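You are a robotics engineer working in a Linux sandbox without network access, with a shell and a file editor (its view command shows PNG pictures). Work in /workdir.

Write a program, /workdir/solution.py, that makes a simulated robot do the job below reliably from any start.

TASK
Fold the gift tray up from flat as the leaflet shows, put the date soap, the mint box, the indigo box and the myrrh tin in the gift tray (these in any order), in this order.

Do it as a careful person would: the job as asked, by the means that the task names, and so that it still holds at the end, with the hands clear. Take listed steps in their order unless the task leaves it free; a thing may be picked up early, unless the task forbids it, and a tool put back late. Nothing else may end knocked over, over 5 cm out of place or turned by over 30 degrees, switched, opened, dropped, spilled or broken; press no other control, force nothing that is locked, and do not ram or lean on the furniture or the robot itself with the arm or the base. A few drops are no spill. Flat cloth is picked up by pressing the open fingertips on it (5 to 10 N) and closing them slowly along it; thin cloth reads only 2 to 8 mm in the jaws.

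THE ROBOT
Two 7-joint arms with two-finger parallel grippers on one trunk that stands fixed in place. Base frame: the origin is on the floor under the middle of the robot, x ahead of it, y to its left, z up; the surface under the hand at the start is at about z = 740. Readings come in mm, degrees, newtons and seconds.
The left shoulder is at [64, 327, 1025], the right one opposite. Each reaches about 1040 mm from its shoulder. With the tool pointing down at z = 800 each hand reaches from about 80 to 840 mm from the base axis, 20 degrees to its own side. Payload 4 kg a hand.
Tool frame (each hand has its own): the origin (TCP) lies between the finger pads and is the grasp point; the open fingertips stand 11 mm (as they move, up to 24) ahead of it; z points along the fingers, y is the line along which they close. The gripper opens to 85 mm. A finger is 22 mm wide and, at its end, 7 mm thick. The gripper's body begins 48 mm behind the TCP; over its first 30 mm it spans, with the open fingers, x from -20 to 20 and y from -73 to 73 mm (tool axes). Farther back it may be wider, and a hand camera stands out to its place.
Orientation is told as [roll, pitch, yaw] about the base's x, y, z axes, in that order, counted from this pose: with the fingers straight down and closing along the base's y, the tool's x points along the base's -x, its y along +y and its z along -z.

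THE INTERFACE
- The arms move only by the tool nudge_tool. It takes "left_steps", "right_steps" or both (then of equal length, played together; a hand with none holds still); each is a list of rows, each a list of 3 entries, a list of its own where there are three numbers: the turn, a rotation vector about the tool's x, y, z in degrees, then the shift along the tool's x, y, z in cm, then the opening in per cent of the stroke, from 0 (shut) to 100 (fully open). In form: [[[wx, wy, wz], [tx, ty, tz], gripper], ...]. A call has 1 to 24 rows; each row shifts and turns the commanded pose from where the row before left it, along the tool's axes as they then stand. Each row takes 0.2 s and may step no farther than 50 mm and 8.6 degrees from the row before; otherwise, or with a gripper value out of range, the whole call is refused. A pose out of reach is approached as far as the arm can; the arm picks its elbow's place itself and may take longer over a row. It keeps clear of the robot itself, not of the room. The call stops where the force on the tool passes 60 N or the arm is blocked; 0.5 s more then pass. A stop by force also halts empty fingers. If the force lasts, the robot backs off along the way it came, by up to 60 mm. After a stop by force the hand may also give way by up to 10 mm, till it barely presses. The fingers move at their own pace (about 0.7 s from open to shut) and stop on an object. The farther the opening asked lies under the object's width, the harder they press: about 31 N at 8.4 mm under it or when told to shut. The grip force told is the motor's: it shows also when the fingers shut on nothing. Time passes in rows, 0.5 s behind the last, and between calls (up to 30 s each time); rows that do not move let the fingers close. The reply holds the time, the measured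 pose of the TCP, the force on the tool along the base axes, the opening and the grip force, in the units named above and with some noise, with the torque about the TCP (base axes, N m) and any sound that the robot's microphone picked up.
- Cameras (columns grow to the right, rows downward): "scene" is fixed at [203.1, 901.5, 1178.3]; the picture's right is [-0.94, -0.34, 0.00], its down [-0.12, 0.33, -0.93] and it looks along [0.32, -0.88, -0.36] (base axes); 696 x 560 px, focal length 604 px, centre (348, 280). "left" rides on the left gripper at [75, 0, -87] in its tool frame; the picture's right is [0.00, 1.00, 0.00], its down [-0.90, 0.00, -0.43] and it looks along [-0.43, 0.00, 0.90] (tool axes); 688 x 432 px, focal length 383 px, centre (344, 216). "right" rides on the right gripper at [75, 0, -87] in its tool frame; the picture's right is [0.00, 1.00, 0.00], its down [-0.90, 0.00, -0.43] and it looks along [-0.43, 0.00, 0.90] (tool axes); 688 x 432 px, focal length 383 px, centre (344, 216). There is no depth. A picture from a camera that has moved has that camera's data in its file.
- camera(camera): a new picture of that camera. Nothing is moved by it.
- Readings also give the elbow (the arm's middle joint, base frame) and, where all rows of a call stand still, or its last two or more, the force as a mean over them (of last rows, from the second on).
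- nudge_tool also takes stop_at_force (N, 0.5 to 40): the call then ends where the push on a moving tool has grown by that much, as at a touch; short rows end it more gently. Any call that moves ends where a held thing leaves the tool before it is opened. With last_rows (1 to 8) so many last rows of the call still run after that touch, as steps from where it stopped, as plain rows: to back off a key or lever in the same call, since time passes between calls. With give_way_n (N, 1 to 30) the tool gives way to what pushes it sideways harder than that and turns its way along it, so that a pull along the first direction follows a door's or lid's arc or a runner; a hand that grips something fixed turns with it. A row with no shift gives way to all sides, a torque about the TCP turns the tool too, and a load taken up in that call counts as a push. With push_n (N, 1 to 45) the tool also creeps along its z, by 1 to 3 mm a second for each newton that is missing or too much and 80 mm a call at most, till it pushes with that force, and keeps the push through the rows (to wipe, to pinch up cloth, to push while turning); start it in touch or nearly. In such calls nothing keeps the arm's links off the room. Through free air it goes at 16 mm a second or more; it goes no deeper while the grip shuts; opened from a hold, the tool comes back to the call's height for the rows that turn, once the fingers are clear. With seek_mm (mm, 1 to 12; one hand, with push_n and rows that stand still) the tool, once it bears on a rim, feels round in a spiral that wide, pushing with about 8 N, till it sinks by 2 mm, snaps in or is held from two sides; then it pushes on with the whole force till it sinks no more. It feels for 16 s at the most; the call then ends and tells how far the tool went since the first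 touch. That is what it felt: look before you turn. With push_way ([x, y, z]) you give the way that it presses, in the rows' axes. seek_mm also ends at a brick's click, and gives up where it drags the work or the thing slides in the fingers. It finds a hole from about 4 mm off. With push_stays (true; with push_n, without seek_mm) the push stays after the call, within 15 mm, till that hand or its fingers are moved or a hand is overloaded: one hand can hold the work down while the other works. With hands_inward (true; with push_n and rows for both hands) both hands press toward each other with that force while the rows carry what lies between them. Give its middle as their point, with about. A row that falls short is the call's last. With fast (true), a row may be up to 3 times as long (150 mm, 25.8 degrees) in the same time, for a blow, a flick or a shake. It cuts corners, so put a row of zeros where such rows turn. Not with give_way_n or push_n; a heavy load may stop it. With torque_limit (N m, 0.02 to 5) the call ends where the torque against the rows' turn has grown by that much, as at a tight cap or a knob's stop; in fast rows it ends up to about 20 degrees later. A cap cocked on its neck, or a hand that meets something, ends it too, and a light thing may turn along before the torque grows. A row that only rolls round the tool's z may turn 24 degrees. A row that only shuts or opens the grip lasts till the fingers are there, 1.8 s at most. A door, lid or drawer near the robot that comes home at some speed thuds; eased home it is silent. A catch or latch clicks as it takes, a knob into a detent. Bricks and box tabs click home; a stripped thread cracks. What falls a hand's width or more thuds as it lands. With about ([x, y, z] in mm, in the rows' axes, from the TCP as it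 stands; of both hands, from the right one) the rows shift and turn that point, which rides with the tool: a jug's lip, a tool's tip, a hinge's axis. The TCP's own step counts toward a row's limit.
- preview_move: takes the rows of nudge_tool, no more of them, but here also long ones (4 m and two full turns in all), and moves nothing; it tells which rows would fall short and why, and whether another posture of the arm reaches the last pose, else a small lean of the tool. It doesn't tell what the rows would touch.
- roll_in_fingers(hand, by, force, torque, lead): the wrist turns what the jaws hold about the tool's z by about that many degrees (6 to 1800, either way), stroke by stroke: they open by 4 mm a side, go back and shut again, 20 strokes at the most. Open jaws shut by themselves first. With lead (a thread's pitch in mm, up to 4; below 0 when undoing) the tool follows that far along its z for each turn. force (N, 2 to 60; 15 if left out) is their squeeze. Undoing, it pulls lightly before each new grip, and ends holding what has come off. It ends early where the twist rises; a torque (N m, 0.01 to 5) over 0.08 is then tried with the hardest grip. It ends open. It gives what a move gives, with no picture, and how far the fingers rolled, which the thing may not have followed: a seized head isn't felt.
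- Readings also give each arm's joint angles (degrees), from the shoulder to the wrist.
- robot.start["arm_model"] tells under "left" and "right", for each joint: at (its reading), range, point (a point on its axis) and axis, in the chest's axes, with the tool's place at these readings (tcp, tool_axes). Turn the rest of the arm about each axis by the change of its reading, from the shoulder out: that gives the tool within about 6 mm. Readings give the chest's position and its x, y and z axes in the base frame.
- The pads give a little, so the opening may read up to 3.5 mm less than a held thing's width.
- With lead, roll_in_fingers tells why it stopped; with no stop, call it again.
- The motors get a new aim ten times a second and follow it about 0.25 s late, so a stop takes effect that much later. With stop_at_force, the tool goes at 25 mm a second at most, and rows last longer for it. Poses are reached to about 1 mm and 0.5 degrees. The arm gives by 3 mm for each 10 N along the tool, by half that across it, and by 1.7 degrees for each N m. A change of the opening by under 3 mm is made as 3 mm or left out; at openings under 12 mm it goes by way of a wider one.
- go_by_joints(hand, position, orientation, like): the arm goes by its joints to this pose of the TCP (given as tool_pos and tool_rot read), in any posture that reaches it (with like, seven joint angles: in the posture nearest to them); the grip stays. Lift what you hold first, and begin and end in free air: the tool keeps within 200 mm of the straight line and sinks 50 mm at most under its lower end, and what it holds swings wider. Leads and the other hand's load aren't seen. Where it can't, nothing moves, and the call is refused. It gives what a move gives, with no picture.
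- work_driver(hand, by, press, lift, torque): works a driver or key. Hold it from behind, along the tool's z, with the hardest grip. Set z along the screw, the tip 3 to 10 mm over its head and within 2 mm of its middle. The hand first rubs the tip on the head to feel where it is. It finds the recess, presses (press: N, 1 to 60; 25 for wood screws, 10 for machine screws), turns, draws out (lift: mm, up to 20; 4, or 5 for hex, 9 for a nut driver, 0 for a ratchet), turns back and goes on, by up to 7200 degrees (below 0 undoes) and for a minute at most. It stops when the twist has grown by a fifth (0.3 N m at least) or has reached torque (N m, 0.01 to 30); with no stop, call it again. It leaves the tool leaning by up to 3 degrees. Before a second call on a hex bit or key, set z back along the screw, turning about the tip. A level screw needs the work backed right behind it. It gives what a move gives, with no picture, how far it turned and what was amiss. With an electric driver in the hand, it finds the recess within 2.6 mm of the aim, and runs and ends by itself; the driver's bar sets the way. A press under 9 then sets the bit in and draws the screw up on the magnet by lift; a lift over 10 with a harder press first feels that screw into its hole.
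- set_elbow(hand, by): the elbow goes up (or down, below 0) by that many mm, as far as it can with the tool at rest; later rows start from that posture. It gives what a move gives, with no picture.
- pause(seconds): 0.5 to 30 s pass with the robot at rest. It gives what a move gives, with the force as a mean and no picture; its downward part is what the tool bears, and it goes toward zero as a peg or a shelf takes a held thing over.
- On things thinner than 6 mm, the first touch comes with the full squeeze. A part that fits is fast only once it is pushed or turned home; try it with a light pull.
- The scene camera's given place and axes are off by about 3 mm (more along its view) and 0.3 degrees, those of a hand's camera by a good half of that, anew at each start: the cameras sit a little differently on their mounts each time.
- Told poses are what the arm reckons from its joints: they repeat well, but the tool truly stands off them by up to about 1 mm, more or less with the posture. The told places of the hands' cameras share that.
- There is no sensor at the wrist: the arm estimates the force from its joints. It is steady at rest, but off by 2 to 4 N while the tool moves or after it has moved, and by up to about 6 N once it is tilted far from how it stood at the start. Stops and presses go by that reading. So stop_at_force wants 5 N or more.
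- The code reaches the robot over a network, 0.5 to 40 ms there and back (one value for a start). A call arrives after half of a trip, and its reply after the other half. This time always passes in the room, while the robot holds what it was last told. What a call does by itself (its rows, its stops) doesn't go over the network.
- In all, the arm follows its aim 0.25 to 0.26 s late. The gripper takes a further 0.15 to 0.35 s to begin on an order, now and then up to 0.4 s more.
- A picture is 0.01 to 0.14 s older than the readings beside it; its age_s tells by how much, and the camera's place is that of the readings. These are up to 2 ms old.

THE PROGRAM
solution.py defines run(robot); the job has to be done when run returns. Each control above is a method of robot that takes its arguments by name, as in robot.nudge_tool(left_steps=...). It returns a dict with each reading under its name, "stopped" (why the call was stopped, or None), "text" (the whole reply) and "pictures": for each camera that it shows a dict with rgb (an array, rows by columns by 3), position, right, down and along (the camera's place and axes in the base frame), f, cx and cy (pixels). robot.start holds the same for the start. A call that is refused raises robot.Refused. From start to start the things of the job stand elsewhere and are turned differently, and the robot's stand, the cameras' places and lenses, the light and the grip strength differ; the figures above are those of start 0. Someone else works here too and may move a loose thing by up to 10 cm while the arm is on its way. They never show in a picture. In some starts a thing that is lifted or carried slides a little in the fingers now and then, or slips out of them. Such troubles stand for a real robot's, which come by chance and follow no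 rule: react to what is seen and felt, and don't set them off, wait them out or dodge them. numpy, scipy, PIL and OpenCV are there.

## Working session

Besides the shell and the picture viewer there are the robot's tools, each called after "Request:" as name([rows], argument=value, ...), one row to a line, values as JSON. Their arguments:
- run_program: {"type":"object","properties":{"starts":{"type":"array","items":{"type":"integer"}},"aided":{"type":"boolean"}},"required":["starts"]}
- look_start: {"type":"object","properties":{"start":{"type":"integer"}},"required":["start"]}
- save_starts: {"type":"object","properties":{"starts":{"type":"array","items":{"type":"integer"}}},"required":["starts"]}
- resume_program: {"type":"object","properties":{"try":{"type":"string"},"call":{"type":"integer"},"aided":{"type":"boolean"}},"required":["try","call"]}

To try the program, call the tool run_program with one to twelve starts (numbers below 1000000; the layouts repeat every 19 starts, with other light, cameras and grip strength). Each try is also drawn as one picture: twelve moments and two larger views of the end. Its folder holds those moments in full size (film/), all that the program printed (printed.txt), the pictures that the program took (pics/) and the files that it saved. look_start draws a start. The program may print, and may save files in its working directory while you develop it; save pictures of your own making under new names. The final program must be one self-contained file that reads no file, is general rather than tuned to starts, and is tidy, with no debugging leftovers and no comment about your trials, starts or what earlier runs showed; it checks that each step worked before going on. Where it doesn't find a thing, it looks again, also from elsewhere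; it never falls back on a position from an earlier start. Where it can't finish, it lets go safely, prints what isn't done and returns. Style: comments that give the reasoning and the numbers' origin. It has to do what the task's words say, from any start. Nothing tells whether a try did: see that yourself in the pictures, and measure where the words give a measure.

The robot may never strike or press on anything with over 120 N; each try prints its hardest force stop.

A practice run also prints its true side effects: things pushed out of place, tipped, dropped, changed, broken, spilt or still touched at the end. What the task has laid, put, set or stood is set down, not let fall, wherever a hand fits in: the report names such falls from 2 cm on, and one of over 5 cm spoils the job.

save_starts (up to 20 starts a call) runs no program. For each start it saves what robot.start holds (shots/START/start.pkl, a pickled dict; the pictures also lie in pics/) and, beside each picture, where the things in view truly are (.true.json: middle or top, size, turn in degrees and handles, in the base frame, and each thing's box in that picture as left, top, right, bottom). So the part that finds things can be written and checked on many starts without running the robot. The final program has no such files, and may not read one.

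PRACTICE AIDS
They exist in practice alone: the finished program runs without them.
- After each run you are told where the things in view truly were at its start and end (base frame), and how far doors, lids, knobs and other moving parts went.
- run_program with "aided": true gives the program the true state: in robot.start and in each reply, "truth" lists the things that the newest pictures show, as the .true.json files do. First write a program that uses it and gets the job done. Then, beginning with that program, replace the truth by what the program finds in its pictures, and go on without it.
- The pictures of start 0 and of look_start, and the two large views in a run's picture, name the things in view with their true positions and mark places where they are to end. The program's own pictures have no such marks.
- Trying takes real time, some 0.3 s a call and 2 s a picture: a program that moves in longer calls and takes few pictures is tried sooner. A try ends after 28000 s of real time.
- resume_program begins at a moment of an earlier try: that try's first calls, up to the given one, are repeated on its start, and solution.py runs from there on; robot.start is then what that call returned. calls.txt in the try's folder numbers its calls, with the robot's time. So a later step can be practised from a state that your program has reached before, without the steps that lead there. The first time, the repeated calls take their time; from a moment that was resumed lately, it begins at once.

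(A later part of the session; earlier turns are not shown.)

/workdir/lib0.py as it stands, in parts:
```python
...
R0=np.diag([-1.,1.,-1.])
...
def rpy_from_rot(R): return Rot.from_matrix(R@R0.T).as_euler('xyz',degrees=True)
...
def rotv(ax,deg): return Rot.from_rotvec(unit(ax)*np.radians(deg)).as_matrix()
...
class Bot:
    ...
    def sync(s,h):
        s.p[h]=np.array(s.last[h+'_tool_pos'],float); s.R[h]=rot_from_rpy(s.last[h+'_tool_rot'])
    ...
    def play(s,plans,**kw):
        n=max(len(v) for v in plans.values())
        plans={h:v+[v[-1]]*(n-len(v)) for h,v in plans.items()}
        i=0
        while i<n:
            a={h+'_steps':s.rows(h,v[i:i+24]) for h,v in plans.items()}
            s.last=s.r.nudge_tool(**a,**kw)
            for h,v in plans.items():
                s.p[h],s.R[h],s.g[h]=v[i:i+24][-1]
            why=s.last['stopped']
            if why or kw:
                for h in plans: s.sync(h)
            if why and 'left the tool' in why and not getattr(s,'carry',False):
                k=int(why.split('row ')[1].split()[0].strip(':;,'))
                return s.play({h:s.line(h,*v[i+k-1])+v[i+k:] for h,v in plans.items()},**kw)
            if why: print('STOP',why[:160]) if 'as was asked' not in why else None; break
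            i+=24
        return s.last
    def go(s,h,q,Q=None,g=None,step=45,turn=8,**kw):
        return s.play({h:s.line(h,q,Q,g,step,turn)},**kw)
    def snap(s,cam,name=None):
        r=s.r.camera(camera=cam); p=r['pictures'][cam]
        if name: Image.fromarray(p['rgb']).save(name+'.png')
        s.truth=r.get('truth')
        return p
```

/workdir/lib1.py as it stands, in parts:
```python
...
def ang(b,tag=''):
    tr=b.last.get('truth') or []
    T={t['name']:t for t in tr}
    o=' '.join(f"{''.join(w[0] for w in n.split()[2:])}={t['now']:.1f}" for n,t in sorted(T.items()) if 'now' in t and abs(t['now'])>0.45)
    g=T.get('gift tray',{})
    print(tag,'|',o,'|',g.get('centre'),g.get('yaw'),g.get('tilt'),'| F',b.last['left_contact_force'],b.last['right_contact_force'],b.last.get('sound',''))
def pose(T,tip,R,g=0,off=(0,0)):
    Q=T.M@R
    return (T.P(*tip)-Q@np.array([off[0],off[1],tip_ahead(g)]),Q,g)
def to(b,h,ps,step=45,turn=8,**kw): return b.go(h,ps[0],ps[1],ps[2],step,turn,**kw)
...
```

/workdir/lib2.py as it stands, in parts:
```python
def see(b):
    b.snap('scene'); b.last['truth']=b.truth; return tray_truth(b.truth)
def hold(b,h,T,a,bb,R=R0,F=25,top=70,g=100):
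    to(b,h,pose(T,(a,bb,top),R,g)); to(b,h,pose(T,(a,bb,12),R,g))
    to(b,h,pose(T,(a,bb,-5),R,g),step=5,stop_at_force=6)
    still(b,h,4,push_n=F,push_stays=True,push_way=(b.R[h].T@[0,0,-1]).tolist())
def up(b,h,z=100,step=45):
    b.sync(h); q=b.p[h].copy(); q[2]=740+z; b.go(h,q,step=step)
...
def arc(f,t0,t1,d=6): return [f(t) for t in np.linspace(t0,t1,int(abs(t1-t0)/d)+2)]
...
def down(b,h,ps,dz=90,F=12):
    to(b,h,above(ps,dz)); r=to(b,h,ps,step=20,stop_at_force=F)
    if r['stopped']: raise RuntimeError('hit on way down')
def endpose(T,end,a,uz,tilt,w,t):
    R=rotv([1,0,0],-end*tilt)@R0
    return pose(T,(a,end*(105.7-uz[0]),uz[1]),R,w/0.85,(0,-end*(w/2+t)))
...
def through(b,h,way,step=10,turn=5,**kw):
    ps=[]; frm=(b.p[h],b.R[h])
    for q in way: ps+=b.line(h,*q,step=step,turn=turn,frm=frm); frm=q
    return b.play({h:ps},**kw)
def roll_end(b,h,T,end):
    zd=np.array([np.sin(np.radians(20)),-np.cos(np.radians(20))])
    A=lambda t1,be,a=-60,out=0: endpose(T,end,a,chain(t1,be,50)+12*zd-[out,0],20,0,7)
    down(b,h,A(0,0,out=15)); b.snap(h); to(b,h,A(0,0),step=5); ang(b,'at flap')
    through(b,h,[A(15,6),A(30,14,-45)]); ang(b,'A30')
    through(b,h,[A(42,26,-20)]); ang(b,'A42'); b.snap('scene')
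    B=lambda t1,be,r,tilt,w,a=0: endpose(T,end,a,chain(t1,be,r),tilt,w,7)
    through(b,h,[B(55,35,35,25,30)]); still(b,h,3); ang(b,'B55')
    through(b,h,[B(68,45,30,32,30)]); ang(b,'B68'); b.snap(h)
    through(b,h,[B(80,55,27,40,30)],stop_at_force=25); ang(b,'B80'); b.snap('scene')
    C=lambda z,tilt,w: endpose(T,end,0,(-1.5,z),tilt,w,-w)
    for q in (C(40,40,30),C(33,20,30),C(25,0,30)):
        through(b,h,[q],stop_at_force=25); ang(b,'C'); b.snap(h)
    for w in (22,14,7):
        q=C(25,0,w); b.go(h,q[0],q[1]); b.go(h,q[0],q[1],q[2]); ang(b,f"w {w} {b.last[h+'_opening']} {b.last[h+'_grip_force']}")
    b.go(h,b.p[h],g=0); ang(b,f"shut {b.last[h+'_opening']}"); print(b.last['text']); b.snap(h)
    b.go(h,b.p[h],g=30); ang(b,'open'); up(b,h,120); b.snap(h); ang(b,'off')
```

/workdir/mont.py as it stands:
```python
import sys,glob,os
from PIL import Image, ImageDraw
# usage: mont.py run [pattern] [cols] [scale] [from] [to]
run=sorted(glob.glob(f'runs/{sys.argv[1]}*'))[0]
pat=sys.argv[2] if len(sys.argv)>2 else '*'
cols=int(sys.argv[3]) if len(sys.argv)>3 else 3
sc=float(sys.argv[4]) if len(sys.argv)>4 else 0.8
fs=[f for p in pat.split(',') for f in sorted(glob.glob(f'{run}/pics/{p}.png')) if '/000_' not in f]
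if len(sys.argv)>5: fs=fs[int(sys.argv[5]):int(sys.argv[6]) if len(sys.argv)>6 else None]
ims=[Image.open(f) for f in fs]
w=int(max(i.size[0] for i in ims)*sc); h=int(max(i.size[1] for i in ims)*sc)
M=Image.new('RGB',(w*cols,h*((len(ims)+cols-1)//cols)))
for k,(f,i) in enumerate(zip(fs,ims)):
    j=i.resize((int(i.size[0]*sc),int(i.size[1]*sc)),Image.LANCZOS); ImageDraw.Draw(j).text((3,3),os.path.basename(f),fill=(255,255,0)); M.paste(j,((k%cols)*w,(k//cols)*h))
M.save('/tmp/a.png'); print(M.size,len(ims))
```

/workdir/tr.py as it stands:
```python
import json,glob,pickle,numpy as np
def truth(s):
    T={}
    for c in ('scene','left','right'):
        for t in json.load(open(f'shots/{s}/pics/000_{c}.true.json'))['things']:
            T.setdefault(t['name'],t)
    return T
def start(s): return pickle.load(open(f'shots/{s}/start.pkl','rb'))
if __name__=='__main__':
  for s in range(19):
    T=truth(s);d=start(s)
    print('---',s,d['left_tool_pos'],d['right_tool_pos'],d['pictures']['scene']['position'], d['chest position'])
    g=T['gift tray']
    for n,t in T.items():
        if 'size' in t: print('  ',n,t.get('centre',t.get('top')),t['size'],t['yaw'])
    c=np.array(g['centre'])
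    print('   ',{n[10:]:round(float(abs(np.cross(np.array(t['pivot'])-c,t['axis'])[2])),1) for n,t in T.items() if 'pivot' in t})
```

View /tmp/a.png

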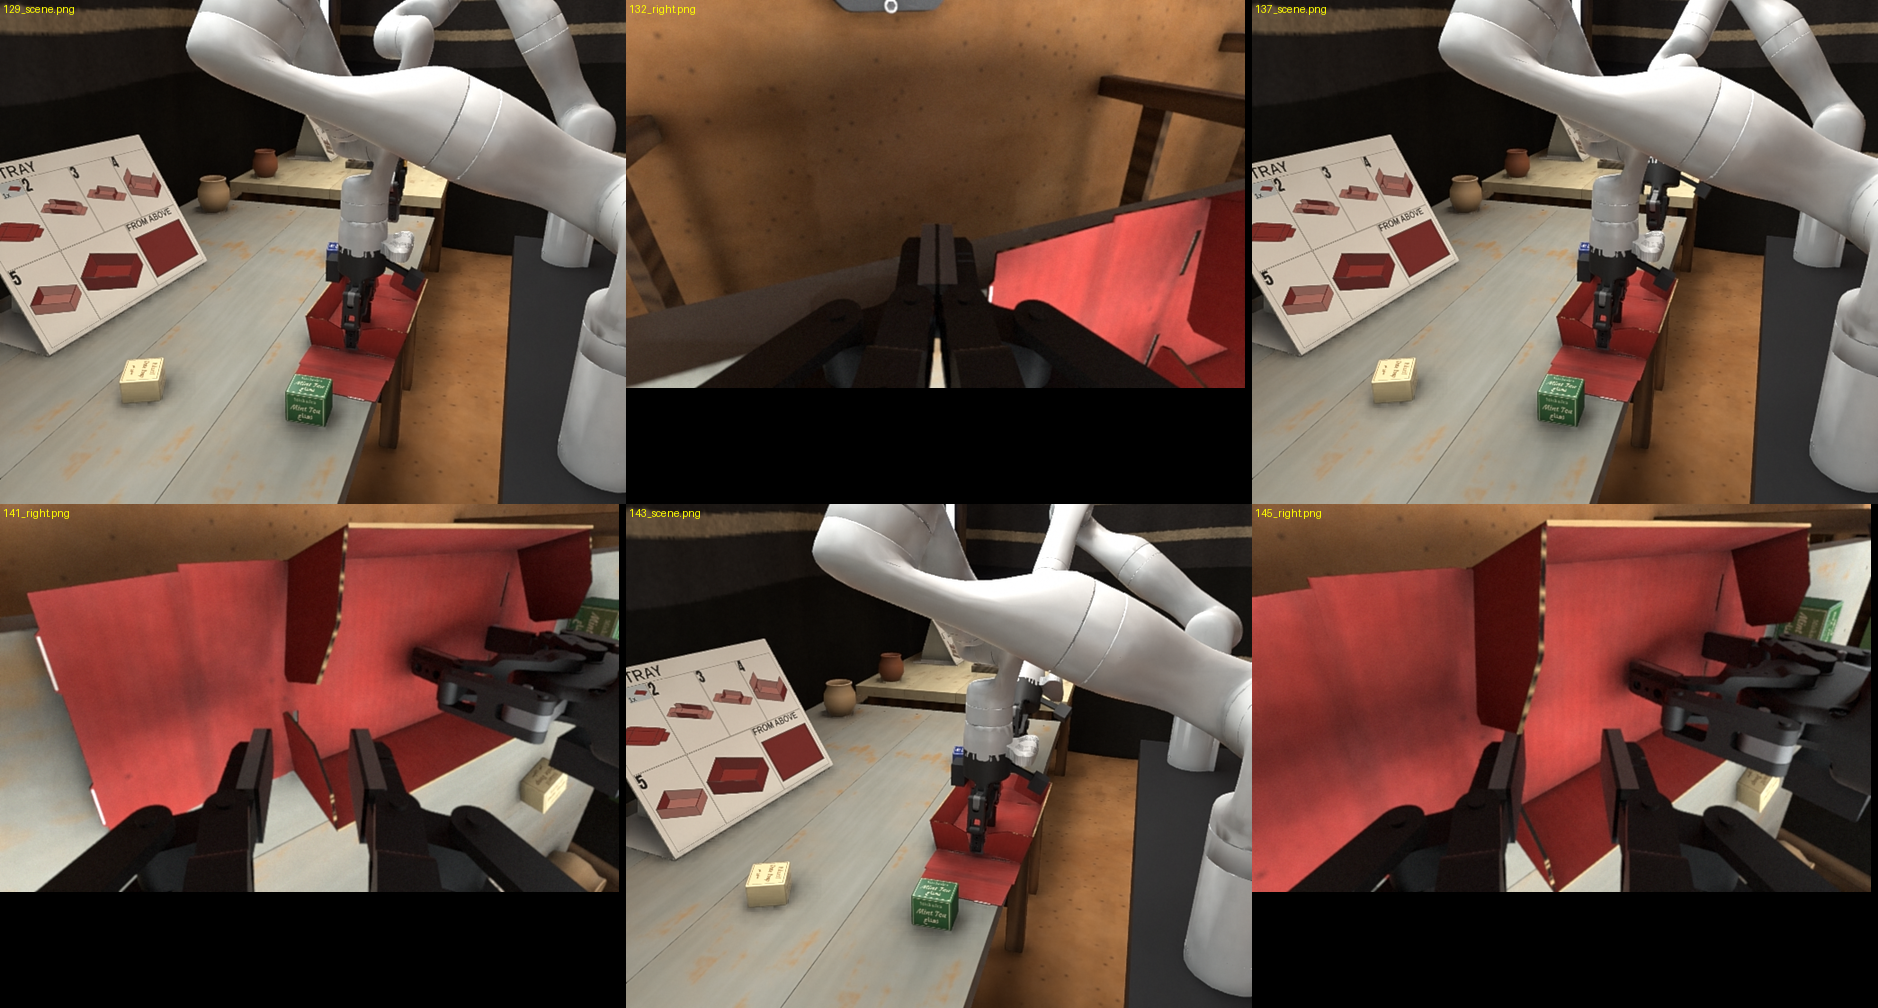

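```bash
cd /workdir; python - <<'E'
s=open('lib2.py').read()
s=s[:s.index("def roll_end")]
s+='''def sidepose(T,end,th,out=0):
    lean=np.interp(th,[20,60],[20,28]); s=np.interp(th,[20,60],[15,20])
    R=rotv([0,1,0],-lean)@R0; t=np.radians(th); r=45
    c=np.array([-66.5-out,end*(105.7+r*np.cos(t)+np.sin(t)),1+r*np.sin(t)-np.cos(t)])
    return pose(T,c+s*R[:,2],R,0,(-11,-end*11))
def raise_end(b,h,T,end):
    f=lambda th,out=0: sidepose(T,end,th,out)
    down(b,h,f(0,12)); to(b,h,f(0),step=6); ang(b,'at flap'); b.snap(h)
    t0=0
    for th in (30,60,75,86):
        b.play({h:arc(f,t0,th)}); t0=th; ang(b,f'side {th}')
    b.snap(h)
    b.play({h:arc(f,th,35,8)}); to(b,h,f(35,25)); ang(b,'free'); up(b,h,130); b.snap(h)
def roll_end(b,h,T,end):
    def O(t1,tilt,w=30,r=40,du=0):
        t=np.radians(t1); return endpose(T,end,0,(-r*np.cos(t)-np.sin(t)+du,1+r*np.sin(t)-np.cos(t)),tilt,w,-w)
    down(b,h,O(43,58,du=-85),80); b.snap(h)
    through(b,h,[O(43,58,du=-35)]); ang(b,'B-35')
    through(b,h,[O(43,58)]); ang(b,'B43'); b.snap(h)
    through(b,h,[O(60,52)],stop_at_force=25); ang(b,'B60')
    through(b,h,[O(75,46)],stop_at_force=25); ang(b,'B75')
    through(b,h,[O(88,40)],stop_at_force=25); ang(b,'B88'); b.snap(h)
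    C=lambda z,tilt,w: endpose(T,end,0,(-1.5,z),tilt,w,-w)
    for q in (C(33,20,30),C(25,0,30)):
        through(b,h,[q],stop_at_force=25); ang(b,'C'); b.snap(h)
    for w in (22,14,7):
        q=C(25,0,w); b.go(h,q[0],q[1]); b.go(h,q[0],q[1],q[2]); ang(b,f"w {w} {b.last[h+'_opening']} {b.last[h+'_grip_force']}")
    b.go(h,b.p[h],g=0); ang(b,f"shut {b.last[h+'_opening']}"); b.snap(h)
    b.go(h,b.p[h],g=30); ang(b,'open'); up(b,h,120); b.snap(h); ang(b,'off')
'''
open('lib2.py','w').write(s)
s=open('lib1.py').read()
s=s.replace("b.last.get('sound','')","[(k,v) for k,v in b.last.items() if 'sound' in k or 'hear' in k] or ''")
open('lib1.py','w').write(s)
E
cat > exp.py <<'E'
def run(robot):
    b=Bot(robot); b.g['right']=100; b.g['left']=100; T=see(b); ang(b,'start')
    to(b,'right',pose(T,(0,-200,120),R0,0))
    hold(b,'left',T,10,45,top=110); T=see(b)
    raise_end(b,'right',T,-1); T=see(b)
    roll_end(b,'right',T,-1)
    up(b,'left'); see(b); ang(b,'end')
E
cat lib0.py lib1.py lib2.py exp.py > solution.py
```

```text
(no output)
```

Request:
resume_program(try="019_start0", call=96, aided=true)

```text
start 0: the program ran to its end; ended at 222 s after 48 calls; force stops 0; side effects: gift tray right inner is still touched; picture: runs/021_start0/film.png
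truly, at the start (base frame, mm): gift tray middle [586.0, 111.0, 741.0], turned -82.0 degrees; date soap middle [629.0, 391.0, 757.0], turned 117.0 degrees; gift tray inside top [590.0, 111.0, 742.0], turned -82.0 degrees; mint box middle [400.0, 361.0, 762.0], turned -174.0 degrees; indigo box middle [532.0, -167.0, 755.0], turned 102.0 degrees; myrrh tin middle [519.0, -281.0, 756.0], turned -143.0 degrees; gift tray right front ear middle [515.0, -33.0, 741.0], turned to 0.0 degrees (shut 90.0, open 0.0); gift tray right inner wall middle [612.0, -76.0, 741.0], turned to 0.0 degrees (shut 90.0, open 0.0); gift tray right wall top middle [608.0, -48.0, 741.0], turned to 0.0 degrees (shut 90.0, open 0.0); gift tray right outer wall middle [604.0, -20.0, 741.0], turned to 0.0 degrees (shut 90.0, open 0.0); gift tray left front ear middle [478.0, 230.0, 741.0], turned to 0.0 degrees (shut 90.0, open 0.0); gift tray left inner wall middle [560.0, 297.0, 741.0], turned to 0.0 degrees (shut 90.0, open 0.0); gift tray left wall top middle [564.0, 270.0, 741.0], turned to 0.0 degrees (shut 90.0, open 0.0); gift tray right back ear middle [694.0, -8.0, 741.0], turned to 0.0 degrees (shut 90.0, open 0.0); gift tray left outer wall middle [568.0, 241.0, 741.0], turned to 0.0 degrees (shut 90.0, open 0.0); gift tray front wall middle [495.0, 98.0, 741.0], turned to 0.0 degrees (shut 90.0, open 0.0)
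truly, at the end (base frame, mm): gift tray middle [392.0, 128.0, 741.0], turned -89.0 degrees; date soap middle [629.0, 391.0, 757.0], turned 117.0 degrees; gift tray inside top [396.0, 128.0, 742.0], turned -89.0 degrees; mint box middle [401.0, 363.0, 762.0], turned -176.0 degrees; indigo box middle [532.0, -167.0, 755.0], turned 102.0 degrees; myrrh tin middle [519.0, -281.0, 756.0], turned -143.0 degrees; gift tray right inner wall middle [394.0, -14.0, 815.0], turned to 9.1 degrees (shut 90.0, open 0.0); gift tray right wall top middle [394.0, -5.0, 788.0], turned to 1.9 degrees (shut 90.0, open 0.0); gift tray right outer wall middle [394.0, 9.0, 764.0], turned to 60.1 degrees (shut 90.0, open 0.0); gift tray right back ear middle [439.0, 20.0, 773.0], turned to 79.1 degrees (shut 90.0, open 0.0); gift tray right front ear middle [348.0, 18.0, 773.0], turned to 78.5 degrees (shut 90.0, open 0.0); gift tray back wall middle [466.0, 129.0, 766.0], turned to 73.3 degrees (shut 90.0, open 0.0); gift tray front wall middle [318.0, 127.0, 766.0], turned to 72.3 degrees (shut 90.0, open 0.0); gift tray left back ear middle [437.0, 239.0, 773.0], turned to 75.7 degrees (shut 90.0, open 0.0); gift tray left front ear middle [345.0, 238.0, 773.0], turned to 76.3 degrees (shut 90.0, open 0.0); gift tray left outer wall middle [391.0, 260.0, 741.0], turned to 0.2 degrees (shut 90.0, open 0.0)
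truly, parts that move: gift tray right front ear turns from 90 (shut) to 0 (open) degrees: 0 at the start, 0 to 89.9 on the way, 78.5 at the end; gift tray right inner wall turns from 90 (shut) to 0 (open) degrees: 0 at the start, -6.4 to 22.8 on the way, 9.1 at the end; gift tray right wall top turns from 90 (shut) to 0 (open) degrees: 0 at the start, -6.7 to 11.9 on the way, 1.9 at the end; gift tray right outer wall turns from 90 (shut) to 0 (open) degrees: 0 at the start, 0 to 89.7 on the way, 60.1 at the end; gift tray left front ear turns from 90 (shut) to 0 (open) degrees: 0 at the start, 0 to 76.5 on the way, 76.3 at the end; gift tray left inner wall turns from 90 (shut) to 0 (open) degrees: 0 at the start, 0 to 0 on the way, -0 at the end; gift tray left wall top turns from 90 (shut) to 0 (open) degrees: 0 at the start, 0 to 0 on the way, 0 at the end; gift tray right back ear turns from 90 (shut) to 0 (open) degrees: 0 at the start, 0 to 89.9 on the way, 79.1 at the end
[-2.6, 3.3, 24.4] [-4.4, -2.9, 1.0] 
side 86 | bw=79.1 fw=72.6 lbe=77.3 lfe=76.5 rbe=78.5 rfe=76.4 row=49.0 | [392.0, 97.0, 741.0] -89.0 0 | F [-2.6, 3.3, 24.3] [-4.3, -2.9, 0.8] 
free | bw=79.1 fw=72.6 lbe=77.3 lfe=76.5 rfe=76.4 row=22.9 | [392.0, 97.0, 741.0] -89.0 0 | F [-2.5, 2.7, 24.2] [-0.3, 0.8, -0.6] 
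B-35 | bw=77.1 fw=72.6 lbe=75.7 lfe=76.5 rbe=76.9 rfe=76.4 row=25.2 rwt=0.5 | [392.0, 97.0, 741.0] -89.0 0 | F [-2.0, 2.4, 23.9] [-2.1, -2.5, -0.1] 
B43 | bw=77.1 fw=72.6 lbe=75.7 lfe=76.5 rbe=76.9 rfe=76.4 riw=0.9 row=41.2 rwt=1.1 | [392.0, 97.0, 741.0] -89.0 0 | F [-2.1, 2.5, 24.0] [-2.6, -2.8, 0.0] 
B60 | bw=75.4 fw=72.5 lbe=75.7 lfe=76.5 rbe=78.9 rfe=77.1 riw=0.9 row=56.8 rwt=1.1 | [392.0, 97.0, 741.0] -89.0 0 | F [-1.9, 2.0, 23.6] [0.0, -2.8, -2.1] 
B75 | bw=73.6 fw=72.3 lbe=75.7 lfe=76.5 rbe=83.5 rfe=83.1 riw=-1.8 row=71.6 rwt=-2.0 | [392.0, 97.0, 741.0] -89.0 0 | F [-2.0, 2.2, 23.8] [-1.9, -2.7, -1.3] 
B88 | bw=73.4 fw=72.3 lbe=75.7 lfe=76.5 rbe=88.0 rfe=87.9 riw=-6.4 row=85.1 rwt=-6.7 | [392.0, 97.0, 741.0] -89.0 0 | F [-1.9, 2.5, 24.0] [-1.2, -6.1, -0.7] 
C | bw=73.4 fw=72.3 lbe=75.7 lfe=76.5 rbe=88.4 rfe=88.3 row=86.2 rwt=0.5 | [392.0, 97.0, 741.0] -89.0 0 | F [-1.9, 2.1, 23.8] [-0.8, -3.6, 1.9] 
C | bw=73.4 fw=72.3 lbe=75.7 lfe=76.5 rbe=89.9 rfe=89.9 riw=13.6 row=89.4 rwt=11.9 | [392.0, 97.0, 741.0] -89.0 0 | F [-1.8, 2.4, 23.7] [-2.4, -0.9, 13.6] 
w 22 23.7 5.8 | bw=73.4 fw=72.3 lbe=75.7 lfe=76.5 rbe=88.8 rfe=88.7 riw=20.1 row=87.5 rwt=4.0 | [392.0, 97.0, 741.0] -89.0 0 | F [-1.3, 2.4, 23.5] [-5.5, -1.0, 26.5] 
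w 14 15.3 4.8 | bw=73.4 fw=72.3 lbe=75.7 lfe=76.5 rbe=89.0 rfe=89.0 riw=15.8 row=88.3 rwt=2.2 | [392.0, 97.0, 741.0] -89.0 0 | F [-1.2, 2.4, 23.4] [-8.2, -1.9, 29.5] 
w 7 11.1 10.2 | bw=73.4 fw=72.3 lbe=75.7 lfe=76.5 rbe=89.4 rfe=89.4 riw=13.1 row=89.4 | [392.0, 97.0, 741.0] -89.0 0 | F [-0.8, 3.0, 24.0] [-7.6, -2.3, 30.7] 
shut 10.5 | bw=73.4 fw=72.3 lbe=75.7 lfe=76.5 rbe=89.5 rfe=89.5 riw=11.8 row=89.7 | [392.0, 97.0, 741.0] -89.0 0 | F [-0.8, 2.9, 24.1] [-7.5, -2.6, 30.7] 
open | bw=73.4 fw=72.3 lbe=75.7 lfe=76.5 rbe=86.3 rfe=86.1 riw=8.7 row=79.9 rwt=1.8 | [392.0, 97.0, 741.0] -89.0 0 | F [-1.5, 2.9, 24.7] [-1.0, -0.5, 0.0] 
off | bw=73.4 fw=72.3 lbe=75.7 lfe=76.5 rbe=85.1 rfe=84.9 riw=9.5 row=76.5 rwt=2.7 | [392.0, 97.0, 741.0] -89.0 0 | F [-1.5, 2.9, 24.6] [0.4, -0.5, 1.1] 
end | bw=73.3 fw=72.3 lbe=75.7 lfe=76.3 rbe=79.1 rfe=78.5 riw=9.1 row=60.1 rwt=1.9 | [392.0, 128.0, 741.0] -89.0 0 | F [-0.1, -0.1, -1.2] [0.1, 0.2, 2.0]
```

```bash
cd /workdir; head -7 runs/021*/printed.txt | cut -c1-170; python mont.py 021 '*right*' 3 0.9 0 9
```

```text
start | bw=71.8 fw=72.6 lbe=77.5 lfe=76.5 rbe=76.5 rfe=76.4 | [388.0, 98.0, 741.0] -87.0 0 | F [0.4, -0.1, -1.0] [1.4, -1.0, 0.4] 
at flap | bw=79.1 fw=72.6 lbe=77.3 lfe=76.5 rbe=76.5 rfe=76.4 | [391.0, 98.0, 741.0] -89.0 0 | F [-3.6, 3.7, 24.8] [-3.8, -1.4, 0.1] 
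side 30 | bw=79.1 fw=72.6 lbe=77.3 lfe=76.5 rbe=76.5 rfe=76.4 row=24.6 | [391.0, 97.0, 741.0] -89.0 0 | F [-3.0, 2.9, 24.2] [-1.5, -3.0, -1.0] 
side 60 | bw=79.1 fw=72.6 lbe=77.3 lfe=76.5 rbe=78.5 rfe=76.4 row=48.9 | [392.0, 97.0, 741.0] -89.0 0 | F [-2.7, 3.1, 24.1] [-4.6, -3.9, 2.0] 
side 75 | bw=79.1 fw=72.6 lbe=77.3 lfe=76.5 rbe=78.5 rfe=76.4 row=48.9 | [392.0, 97.0, 741.0] -89.0 0 | F [-2.6, 3.3, 24.4] [-4.4, -2.9, 1.0] 
side 86 | bw=79.1 fw=72.6 lbe=77.3 lfe=76.5 rbe=78.5 rfe=76.4 row=49.0 | [392.0, 97.0, 741.0] -89.0 0 | F [-2.6, 3.3, 24.3] [-4.3, -2.9, 0.8] 
free | bw=79.1 fw=72.6 lbe=77.3 lfe=76.5 rfe=76.4 row=22.9 | [392.0, 97.0, 741.0] -89.0 0 | F [-2.5, 2.7, 24.2] [-0.3, 0.8, -0.6] 
(1857, 1164) 9
```

View /tmp/a.png

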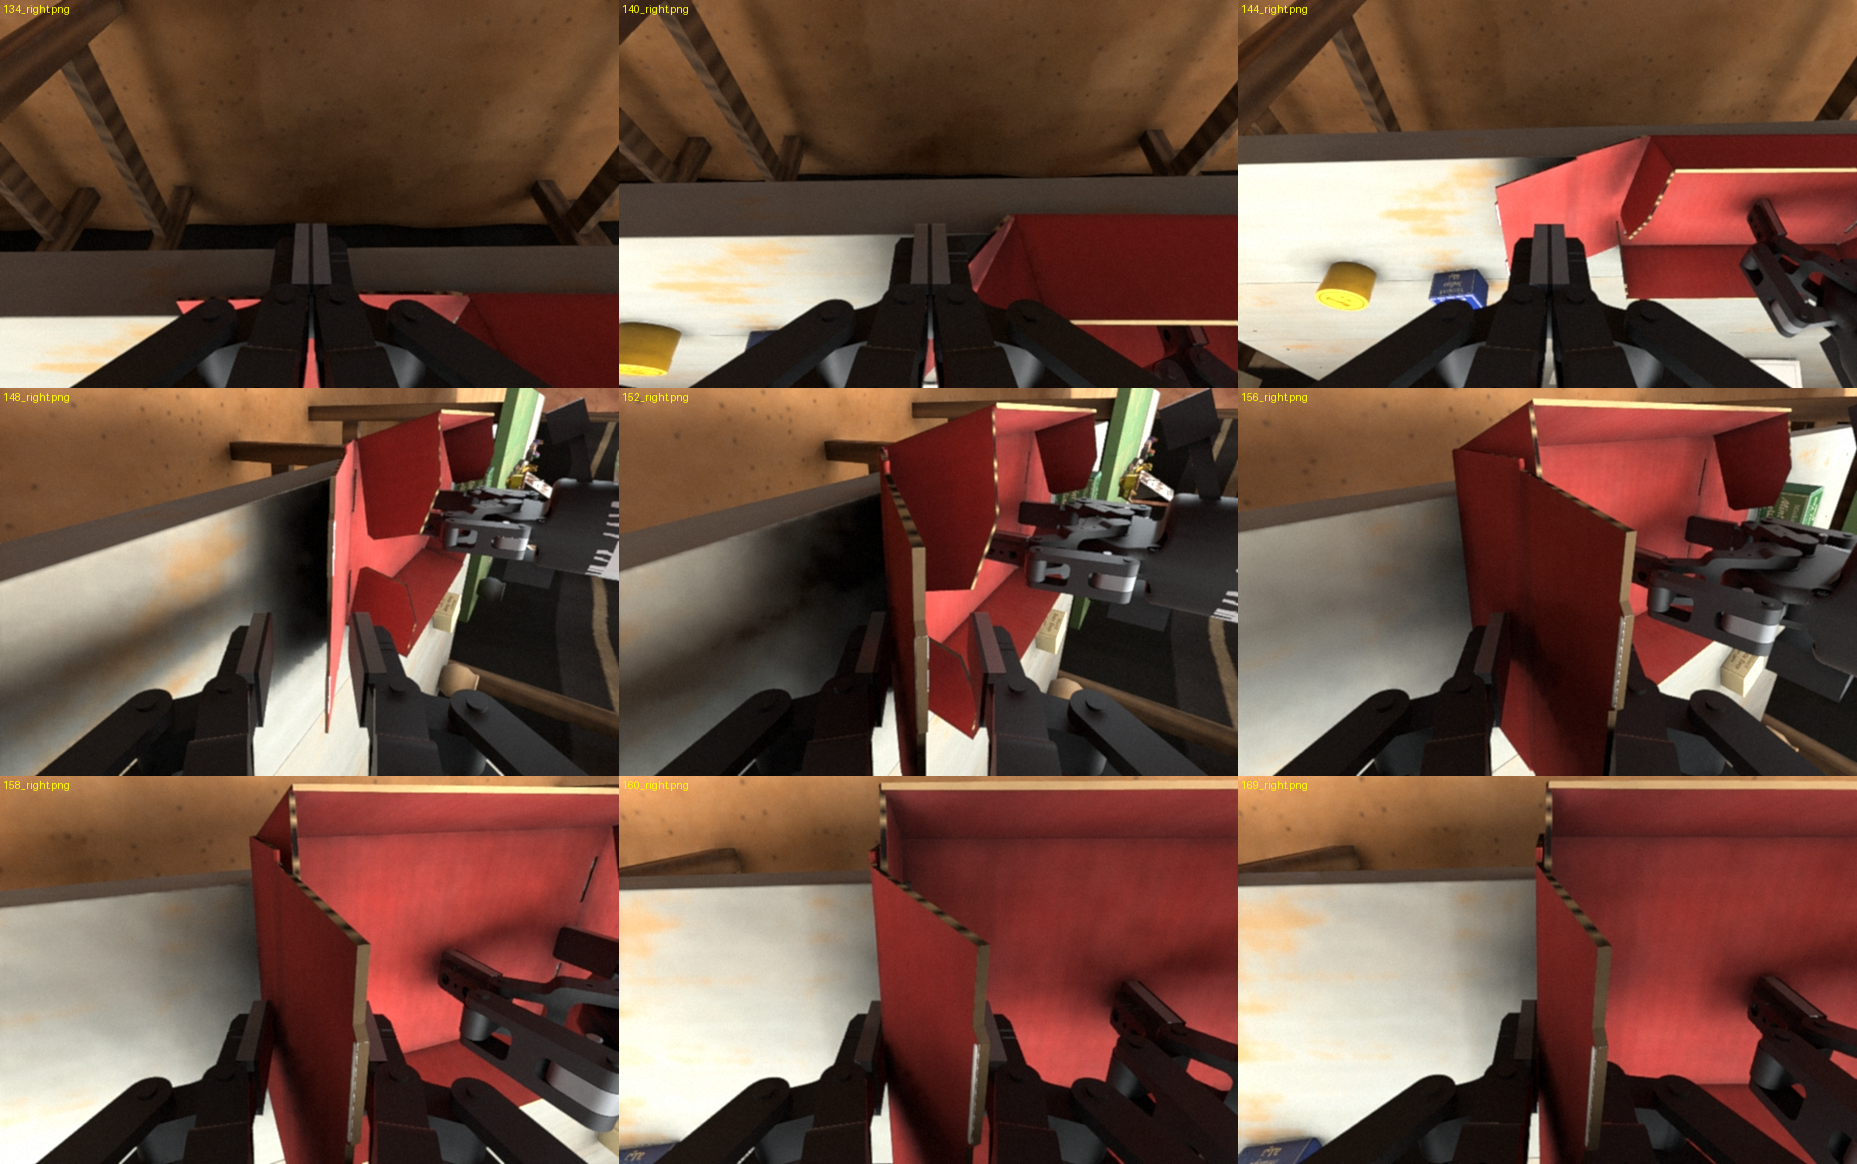

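```bash
cd /workdir; python - <<'E'
s=open('lib0.py').read()
s=s.replace("""            why=s.last['stopped']
""","""            why=s.last['stopped']
            for h in plans:
                d=np.linalg.norm(s.p[h]-s.last[h+'_tool_pos'])
                if d>6 and not why and not kw: print('SHORT',h,round(d,1),s.last[h+'_joint angles'],[l for l in s.last['text'].split('\\n') if not l.startswith(('left_','right_','chest','time'))])
""")
open('lib0.py','w').write(s)
E
cat > exp.py <<'E'
def run(robot):
    b=Bot(robot); b.g['right']=100; b.g['left']=100; T=see(b); ang(b,'start')
    to(b,'right',pose(T,(0,-200,120),R0,0))
    hold(b,'left',T,10,45,top=110); T=see(b)
    raise_end(b,'right',T,-1); T=see(b)
E
cat lib0.py lib1.py lib2.py exp.py > solution.py
```

```text
(no output)
```

Request:
resume_program(try="019_start0", call=96, aided=true)

```text
start 0: the program ran to its end; ended at 193 s after 21 calls; force stops 0; side effects: gift tray is still touched; gift tray left back ear is still touched; picture: runs/022_start0/film.png
truly, at the start (base frame, mm): gift tray middle [586.0, 111.0, 741.0], turned -82.0 degrees; date soap middle [629.0, 391.0, 757.0], turned 117.0 degrees; gift tray inside top [590.0, 111.0, 742.0], turned -82.0 degrees; mint box middle [400.0, 361.0, 762.0], turned -174.0 degrees; indigo box middle [532.0, -167.0, 755.0], turned 102.0 degrees; myrrh tin middle [519.0, -281.0, 756.0], turned -143.0 degrees; gift tray right front ear middle [515.0, -33.0, 741.0], turned to 0.0 degrees (shut 90.0, open 0.0); gift tray right inner wall middle [612.0, -76.0, 741.0], turned to 0.0 degrees (shut 90.0, open 0.0); gift tray right wall top middle [608.0, -48.0, 741.0], turned to 0.0 degrees (shut 90.0, open 0.0); gift tray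 right outer wall middle [604.0, -20.0, 741.0], turned to 0.0 degrees (shut 90.0, open 0.0); gift tray left front ear middle [478.0, 230.0, 741.0], turned to 0.0 degrees (shut 90.0, open 0.0); gift tray left inner wall middle [560.0, 297.0, 741.0], turned to 0.0 degrees (shut 90.0, open 0.0); gift tray left wall top middle [564.0, 270.0, 741.0], turned to 0.0 degrees (shut 90.0, open 0.0); gift tray right back ear middle [694.0, -8.0, 741.0], turned to 0.0 degrees (shut 90.0, open 0.0); gift tray left outer wall middle [568.0, 241.0, 741.0], turned to 0.0 degrees (shut 90.0, open 0.0); gift tray front wall middle [495.0, 98.0, 741.0], turned to 0.0 degrees (shut 90.0, open 0.0)
truly, at the end (base frame, mm): gift tray middle [393.0, 97.0, 741.0], turned -88.0 degrees; date soap middle [629.0, 391.0, 757.0], turned 117.0 degrees; gift tray inside top [397.0, 97.0, 742.0], turned -88.0 degrees; mint box middle [400.0, 361.0, 762.0], turned -174.0 degrees; indigo box middle [532.0, -167.0, 755.0], turned 102.0 degrees; myrrh tin middle [519.0, -281.0, 756.0], turned -143.0 degrees; gift tray left back ear middle [433.0, 209.0, 771.0], turned to 76.0 degrees (shut 90.0, open 0.0); gift tray back wall middle [464.0, 99.0, 767.0], turned to 78.1 degrees (shut 90.0, open 0.0); gift tray left front ear middle [343.0, 206.0, 773.0], turned to 76.5 degrees (shut 90.0, open 0.0); gift tray left outer wall middle [389.0, 229.0, 741.0], turned to 0.0 degrees (shut 90.0, open 0.0); gift tray front wall middle [319.0, 95.0, 766.0], turned to 72.6 degrees (shut 90.0, open 0.0); gift tray left wall top middle [388.0, 257.0, 741.0], turned to -0.0 degrees (shut 90.0, open 0.0); gift tray right front ear middle [350.0, -15.0, 773.0], turned to 76.4 degrees (shut 90.0, open 0.0); gift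 tray left inner wall middle [387.0, 285.0, 741.0], turned to -0.0 degrees (shut 90.0, open 0.0); gift tray right inner wall middle [399.0, -86.0, 769.0], turned to -0.0 degrees (shut 90.0, open 0.0); gift tray right wall top middle [398.0, -60.0, 760.0], turned to -0.0 degrees (shut 90.0, open 0.0)
truly, parts that move: gift tray right front ear turns from 90 (shut) to 0 (open) degrees: 0 at the start, 0 to 76.4 on the way, 76.4 at the end; gift tray right inner wall turns from 90 (shut) to 0 (open) degrees: 0 at the start, 0 to 0 on the way, -0 at the end; gift tray right wall top turns from 90 (shut) to 0 (open) degrees: 0 at the start, 0 to 0 on the way, -0 at the end; gift tray right outer wall turns from 90 (shut) to 0 (open) degrees: 0 at the start, 0 to 43.5 on the way, 20.1 at the end; gift tray left front ear turns from 90 (shut) to 0 (open) degrees: 0 at the start, 0 to 76.5 on the way, 76.5 at the end; gift tray left inner wall turns from 90 (shut) to 0 (open) degrees: 0 at the start, 0 to 0 on the way, -0 at the end; gift tray left wall top turns from 90 (shut) to 0 (open) degrees: 0 at the start, 0 to 0 on the way, -0 at the end; gift tray right back ear turns from 90 (shut) to 0 (open) degrees: 0 at the start, 0 to 76.5 on the way, 76.5 at the end
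start | bw=71.8 fw=72.6 lbe=77.5 lfe=76.5 rbe=76.5 rfe=76.4 | [388.0, 98.0, 741.0] -87.0 0 | F [0.4, -0.1, -1.0] [1.4, -1.0, 0.4] 
at flap | bw=79.1 fw=72.6 lbe=77.3 lfe=76.5 rbe=76.5 rfe=76.4 | [391.0, 98.0, 741.0] -89.0 0 | F [-3.6, 3.7, 24.8] [-3.8, -1.4, 0.1] 
side 30 | bw=79.1 fw=72.6 lbe=77.4 lfe=76.5 rbe=76.5 rfe=76.4 row=18.6 | [392.0, 97.0, 741.0] -89.0 0 | F [-1.9, 2.2, 22.8] [-0.9, -1.7, -1.8] 
side 60 | bw=79.1 fw=72.6 lbe=77.2 lfe=76.5 rbe=76.5 rfe=76.4 row=43.5 | [392.0, 97.0, 741.0] -88.0 0 | F [-1.2, 3.1, 23.6] [-4.8, -4.6, 2.1] 
SHORT right 13.8 [96.6, 42.0, 38.5, 134.9, -40.7, -1.6, 153.2] ["right hand out of reach, approached as far as the arm can: row 2 (row 2: the arm would meet the robot's body; short by 4.0 mm and 0.0 degrees)", "right joints allow a turn about the tool's z of: [360.0, 0.0]"]
side 75 | bw=79.1 fw=72.6 lbe=77.2 lfe=76.5 rbe=76.5 rfe=76.4 row=43.5 | [392.0, 97.0, 741.0] -88.0 0 | F [-1.2, 3.1, 23.9] [-4.7, -4.3, 2.3] 
SHORT right 22.2 [96.6, 42.0, 38.5, 134.9, -40.7, -1.6, 153.2] ["right hand out of reach, approached as far as the arm can: row 2 (row 2: the arm would meet the robot's body; short by 4.0 mm and 0.0 degrees)", "right joints allow a turn about the tool's z of: [360.0, 0.0]"]
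side 86 | bw=79.1 fw=72.6 lbe=77.2 lfe=76.5 rbe=76.5 rfe=76.4 row=43.5 | [392.0, 97.0, 741.0] -88.0 0 | F [-1.2, 3.1, 23.9] [-4.6, -4.4, 2.1] 
SHORT right 19.9 [81.2, 39.2, 26.0, 138.3, -33.7, -7.6, 152.8] ["right joints allow a turn about the tool's z of: [360.0, -110.0]"]
SHORT right 20.2 [86.1, 39.3, 26.4, 140.4, -35.8, -8.4, 150.4] ["right joints allow a turn about the tool's z of: [360.0, -100.0]"]
free | bw=78.3 fw=72.6 lbe=76.5 lfe=76.5 rfe=76.4 row=20.1 | [393.0, 97.0, 741.0] -88.0 0 | F [-1.5, 2.0, 26.0] [-0.4, -0.2, -0.7]
```

```bash
cd /workdir; python - <<'E'
from tr import *
d=start(15)
for h in ('left','right'):
    m=d['arm_model'][h]
    print(h,{k:v for k,v in m.items() if k!='joints'} if isinstance(m,dict) else '')
    for j in (m['joints'] if 'joints' in m else []): print('  ',j)
print([k for k in d.keys()])
for s in range(19):
    d=start(s); print(s,d['left_joint angles'],d['right_joint angles'],np.round(d['left_tool_pos']),np.round(d['right_tool_pos']),[round(x) for x in d['arm_model']['left']['joints'][1]['point']])
E
```

```text
left {'at': [-8.56, 30.44, -42.42, 83.11, 20.75, 74.41, 144.61], 'range': [[-175.0, 175.0], [-126.0, 126.0], [-175.0, 175.0], [2.0, 145.0], [-175.0, 175.0], [-117.0, 117.0], [-175.0, 175.0]], 'point': [[60.0, 330.0, -128.4], [59.2, 335.3, 0.0], [163.6, 357.5, 181.4], [266.1, 368.2, 365.0], [426.6, 246.4, 311.3], [509.7, 187.1, 282.9], [509.7, 186.8, 115.5]], 'axis': [[0.0, 0.0, -1.0], [-0.1489, 0.9888, 0.0], [0.5009, 0.0754, 0.8622], [0.4651, 0.8167, -0.3417], [0.7847, -0.559, -0.2678], [0.5801, 0.8145, -0.0003], [0.0006, -0.0008, -1.0]], 'slides': [False, False, False, False, False, False, False], 'tcp': [509.8, 186.7, -26.6], 'tool_axes': [[-1.0, 0.0013, -0.0006], [0.0013, 1.0, -0.0008], [0.0006, -0.0008, -1.0]]}
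right {'at': [-11.85, 30.34, -46.25, 83.05, 22.1, 75.9, 144.21], 'range': [[-175.0, 175.0], [-126.0, 126.0], [-175.0, 175.0], [2.0, 145.0], [-175.0, 175.0], [-117.0, 117.0], [-175.0, 175.0]], 'point': [[60.0, -330.0, -128.4], [58.9, -335.3, 0.0], [161.6, -363.3, 181.6], [262.6, -380.0, 365.5], [423.6, -256.6, 317.3], [506.9, -196.3, 291.6], [507.0, -196.0, 124.2]], 'axis': [[0.0, 0.0, 1.0], [0.2053, 0.9787, 0.0], [-0.4944, 0.1037, -0.863], [-0.4682, 0.8048, 0.3649], [-0.7869, -0.5676, 0.2423], [-0.585, 0.811, -0.0001], [-0.0012, -0.0008, 1.0]], 'slides': [False, False, False, False, False, False, False], 'tcp': [507.2, -195.9, -17.9], 'tool_axes': [[-1.0, -0.0002, -0.0012], [-0.0002, 1.0, 0.0008], [0.0012, 0.0008, -1.0]]}
['stopped', 'text', 'time_s', 'left_tool_pos', 'left_tool_rot', 'left_contact_force', 'left_ft_torque', 'left_opening', 'left_grip_force', 'left_joint angles', 'left_elbow', 'right_tool_pos', 'right_tool_rot', 'right_contact_force', 'right_ft_torque', 'right_opening', 'right_grip_force', 'right_joint angles', 'right_elbow', 'chest position', 'chest axes', 'pictures', 'arm_model']Traceback (most recent call last):
  File "<stdin>", line 9, in <module>
KeyError: 'joints'
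```

```bash
cd /workdir; tail -3 runs/022*/calls.txt; cat >> lib2.py <<'E'
def stand_end(b,h,T,end):
    def O(t1,du=0,tilt=42):
        t=np.radians(t1); r=40; return endpose(T,end,0,(-r*np.cos(t)-np.sin(t)+du,max(15,1+r*np.sin(t)-np.cos(t))),tilt,0,7)
    down(b,h,O(20,-85),80); b.snap(h)
    through(b,h,[O(20,-20)]); ang(b,'S-20'); through(b,h,[O(20)]); ang(b,'S20'); b.snap(h)
    through(b,h,[O(35),O(50),O(65)],stop_at_force=25); ang(b,'S65')
    through(b,h,[O(77),O(90)],stop_at_force=25); ang(b,'S90'); b.snap(h)
    through(b,h,[O(65),O(43),O(43,-85)]); ang(b,'Sfree')
E
cat > exp.py <<'E'
def run(robot):
    b=Bot(robot); b.g['right']=0; b.g['left']=100; T=see(b); ang(b,'start')
    ps=endpose(T,-1,0,(-125,120),42,0,7)
    b.last=robot.go_by_joints(hand='right',position=ps[0].tolist(),orientation=rpy_from_rot(ps[1]).tolist(),like=[0,10,0,120,0,50,90]); b.sync('right'); print(b.last['right_joint angles'])
    stand_end(b,'right',T,-1); print(b.last['right_joint angles'])
    roll_end(b,'right',T,-1); print(b.last['right_joint angles'])
    up(b,'left'); see(b); ang(b,'end')
E
sed -i "s/down(b,h,O(43,58,du=-85),80); b.snap(h)/to(b,h,O(43,58,du=-85)); still(b,h); b.snap(h)/; s/    print(tag,'|',o,'|',g.get('centre')/    print(tag,'|',o,'|',g.get('centre')/" lib2.py
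cat lib0.py lib1.py lib2.py exp.py > solution.py
```

```text
115 192.7 s nudge_tool
116 192.7 s camera
117 192.8 s camera
```

Request:
resume_program(try="022_start0", call=117, aided=true)

```text
start 0: the program ran to its end; ended at 259 s after 39 calls; force stops 0; side effects: gift tray right inner is still touched; picture: runs/023_start0/film.png
truly, at the start (base frame, mm): gift tray middle [586.0, 111.0, 741.0], turned -82.0 degrees; date soap middle [629.0, 391.0, 757.0], turned 117.0 degrees; gift tray inside top [590.0, 111.0, 742.0], turned -82.0 degrees; mint box middle [400.0, 361.0, 762.0], turned -174.0 degrees; indigo box middle [532.0, -167.0, 755.0], turned 102.0 degrees; myrrh tin middle [519.0, -281.0, 756.0], turned -143.0 degrees; gift tray right front ear middle [515.0, -33.0, 741.0], turned to 0.0 degrees (shut 90.0, open 0.0); gift tray right inner wall middle [612.0, -76.0, 741.0], turned to 0.0 degrees (shut 90.0, open 0.0); gift tray right wall top middle [608.0, -48.0, 741.0], turned to 0.0 degrees (shut 90.0, open 0.0); gift tray right outer wall middle [604.0, -20.0, 741.0], turned to 0.0 degrees (shut 90.0, open 0.0); gift tray left front ear middle [478.0, 230.0, 741.0], turned to 0.0 degrees (shut 90.0, open 0.0); gift tray left inner wall middle [560.0, 297.0, 741.0], turned to 0.0 degrees (shut 90.0, open 0.0); gift tray left wall top middle [564.0, 270.0, 741.0], turned to 0.0 degrees (shut 90.0, open 0.0); gift tray right back ear middle [694.0, -8.0, 741.0], turned to 0.0 degrees (shut 90.0, open 0.0); gift tray left outer wall middle [568.0, 241.0, 741.0], turned to 0.0 degrees (shut 90.0, open 0.0); gift tray front wall middle [495.0, 98.0, 741.0], turned to 0.0 degrees (shut 90.0, open 0.0)
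truly, at the end (base frame, mm): gift tray middle [392.0, 111.0, 741.0], turned -88.0 degrees; date soap middle [629.0, 391.0, 757.0], turned 117.0 degrees; gift tray inside top [396.0, 111.0, 742.0], turned -88.0 degrees; mint box middle [400.0, 361.0, 762.0], turned -174.0 degrees; indigo box middle [532.0, -167.0, 755.0], turned 102.0 degrees; myrrh tin middle [519.0, -281.0, 756.0], turned -143.0 degrees; gift tray right inner wall middle [396.0, 9.0, 817.0], turned to 13.3 degrees (shut 90.0, open 0.0); gift tray right wall top middle [396.0, -6.0, 794.0], turned to 33.8 degrees (shut 90.0, open 0.0); gift tray right outer wall middle [396.0, -1.0, 766.0], turned to 76.5 degrees (shut 90.0, open 0.0); gift tray right back ear middle [445.0, 6.0, 775.0], turned to 84.1 degrees (shut 90.0, open 0.0); gift tray right front ear middle [348.0, 3.0, 774.0], turned to 84.1 degrees (shut 90.0, open 0.0); gift tray back wall middle [469.0, 113.0, 765.0], turned to 66.4 degrees (shut 90.0, open 0.0); gift tray left back ear middle [439.0, 223.0, 775.0], turned to 75.5 degrees (shut 90.0, open 0.0); gift tray left front ear middle [341.0, 220.0, 774.0], turned to 76.4 degrees (shut 90.0, open 0.0); gift tray front wall middle [317.0, 109.0, 765.0], turned to 68.9 degrees (shut 90.0, open 0.0); gift tray left outer wall middle [388.0, 243.0, 741.0], turned to 0.0 degrees (shut 90.0, open 0.0)
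truly, parts that move: gift tray right front ear turns from 90 (shut) to 0 (open) degrees: 0 at the start, 0 to 152.4 on the way, 84.1 at the end; gift tray right inner wall turns from 90 (shut) to 0 (open) degrees: 0 at the start, 0 to 27.6 on the way, 13.3 at the end; gift tray right wall top turns from 90 (shut) to 0 (open) degrees: 0 at the start, 0 to 57.3 on the way, 33.8 at the end; gift tray right outer wall turns from 90 (shut) to 0 (open) degrees: 0 at the start, 0 to 113.7 on the way, 76.5 at the end; gift tray left front ear turns from 90 (shut) to 0 (open) degrees: 0 at the start, 0 to 76.5 on the way, 76.4 at the end; gift tray left inner wall turns from 90 (shut) to 0 (open) degrees: 0 at the start, 0 to 0 on the way, -0 at the end; gift tray left wall top turns from 90 (shut) to 0 (open) degrees: 0 at the start, 0 to 0 on the way, -0 at the end; gift tray right back ear turns from 90 (shut) to 0 (open) degrees: 0 at the start, 0 to 152.4 on the way, 84.1 at the end
5, 2.0] 
SHORT right 7.7 [25.3, 44.8, -30.3, 99.2, 30.4, 43.7, 111.5] ["right joints allow a turn about the tool's z of: [360.0, -90.0]"]
SHORT right 7.0 [25.2, 44.7, -30.3, 99.4, 30.5, 43.5, 111.6] ["right joints allow a turn about the tool's z of: [360.0, -90.0]"]
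w 22 32.7 12.8 | bw=66.4 fw=69.1 lbe=75.5 lfe=76.4 rbe=140.7 rfe=140.3 riw=21.8 row=100.1 rwt=54.2 | [393.0, 97.0, 741.0] -88.0 0 | F [-0.7, 1.5, 25.5] [-1.8, 2.7, 11.0] 
SHORT right 7.6 [24.6, 44.4, -30.5, 100.1, 30.5, 43.0, 111.9] ["right joints allow a turn about the tool's z of: [360.0, -90.0]"]
SHORT right 7.0 [24.7, 44.4, -30.4, 100.1, 30.5, 43.1, 111.9] ["right joints allow a turn about the tool's z of: [360.0, -90.0]"]
w 14 32.7 13.1 | bw=66.0 fw=68.4 lbe=75.5 lfe=76.4 rbe=137.9 rfe=136.9 riw=23.6 row=97.1 rwt=55.3 | [393.0, 97.0, 741.0] -88.0 0 | F [-0.6, 1.5, 25.5] [-1.5, 3.3, 10.0] 
SHORT right 8.0 [24.2, 44.2, -30.5, 100.6, 30.6, 42.6, 112.1] ["right joints allow a turn about the tool's z of: [360.0, -90.0]"]
SHORT right 7.7 [24.3, 44.2, -30.5, 100.6, 30.6, 42.7, 112.0] ["right joints allow a turn about the tool's z of: [360.0, -90.0]"]
w 7 32.7 12.5 | bw=65.7 fw=68.1 lbe=75.5 lfe=76.4 rbe=136.5 rfe=135.4 riw=24.4 row=95.5 rwt=56.1 | [393.0, 97.0, 741.0] -88.0 0 | F [-0.6, 1.5, 25.3] [-1.6, 4.2, 11.8] 
SHORT right 7.3 [24.3, 44.2, -30.4, 100.6, 30.6, 42.8, 112.0] ["right joints allow a turn about the tool's z of: [360.0, -90.0]"]
shut 32.7 | bw=65.7 fw=68.2 lbe=75.5 lfe=76.4 rbe=136.6 rfe=135.4 riw=23.7 row=95.0 rwt=57.3 | [393.0, 97.0, 741.0] -88.0 0 | F [-0.5, 1.5, 25.3] [-1.9, 3.5, 11.9] 
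SHORT right 10.1 [24.3, 44.0, -30.7, 100.4, 30.5, 43.1, 112.0] ["right joints allow a turn about the tool's z of: [360.0, -90.0]"]
open | bw=66.4 fw=68.9 lbe=75.5 lfe=76.4 rbe=131.0 rfe=129.5 riw=18.0 row=97.5 rwt=54.8 | [393.0, 97.0, 741.0] -88.0 0 | F [-0.5, 1.4, 25.5] [-1.0, 0.4, 6.8] 
SHORT right 9.9 [22.1, 39.2, -34.1, 97.4, 26.8, 51.8, 114.7] ["right joints allow a turn about the tool's z of: [360.0, -90.0]"]
off | bw=66.4 fw=68.9 lbe=75.5 lfe=76.4 rbe=85.4 rfe=85.8 riw=13.0 row=80.4 rwt=33.5 | [393.0, 97.0, 741.0] -88.0 0 | F [-0.7, 1.4, 25.8] [0.4, -1.3, -0.4] 
[22.1, 39.2, -34.1, 97.4, 26.8, 51.8, 114.7]
SHORT left 10.8 [159.9, -59.4, 98.8, 117.7, 65.6, 69.4, 86.3] ["left joints allow a turn about the tool's z of: [100.0, -290.0]"]
end | bw=66.4 fw=68.9 lbe=75.5 lfe=76.4 rbe=84.1 rfe=84.1 riw=13.3 row=76.5 rwt=33.8 | [392.0, 111.0, 741.0] -88.0 0 | F [0.0, 0.2, -1.2] [0.3, -1.3, -0.3]
```

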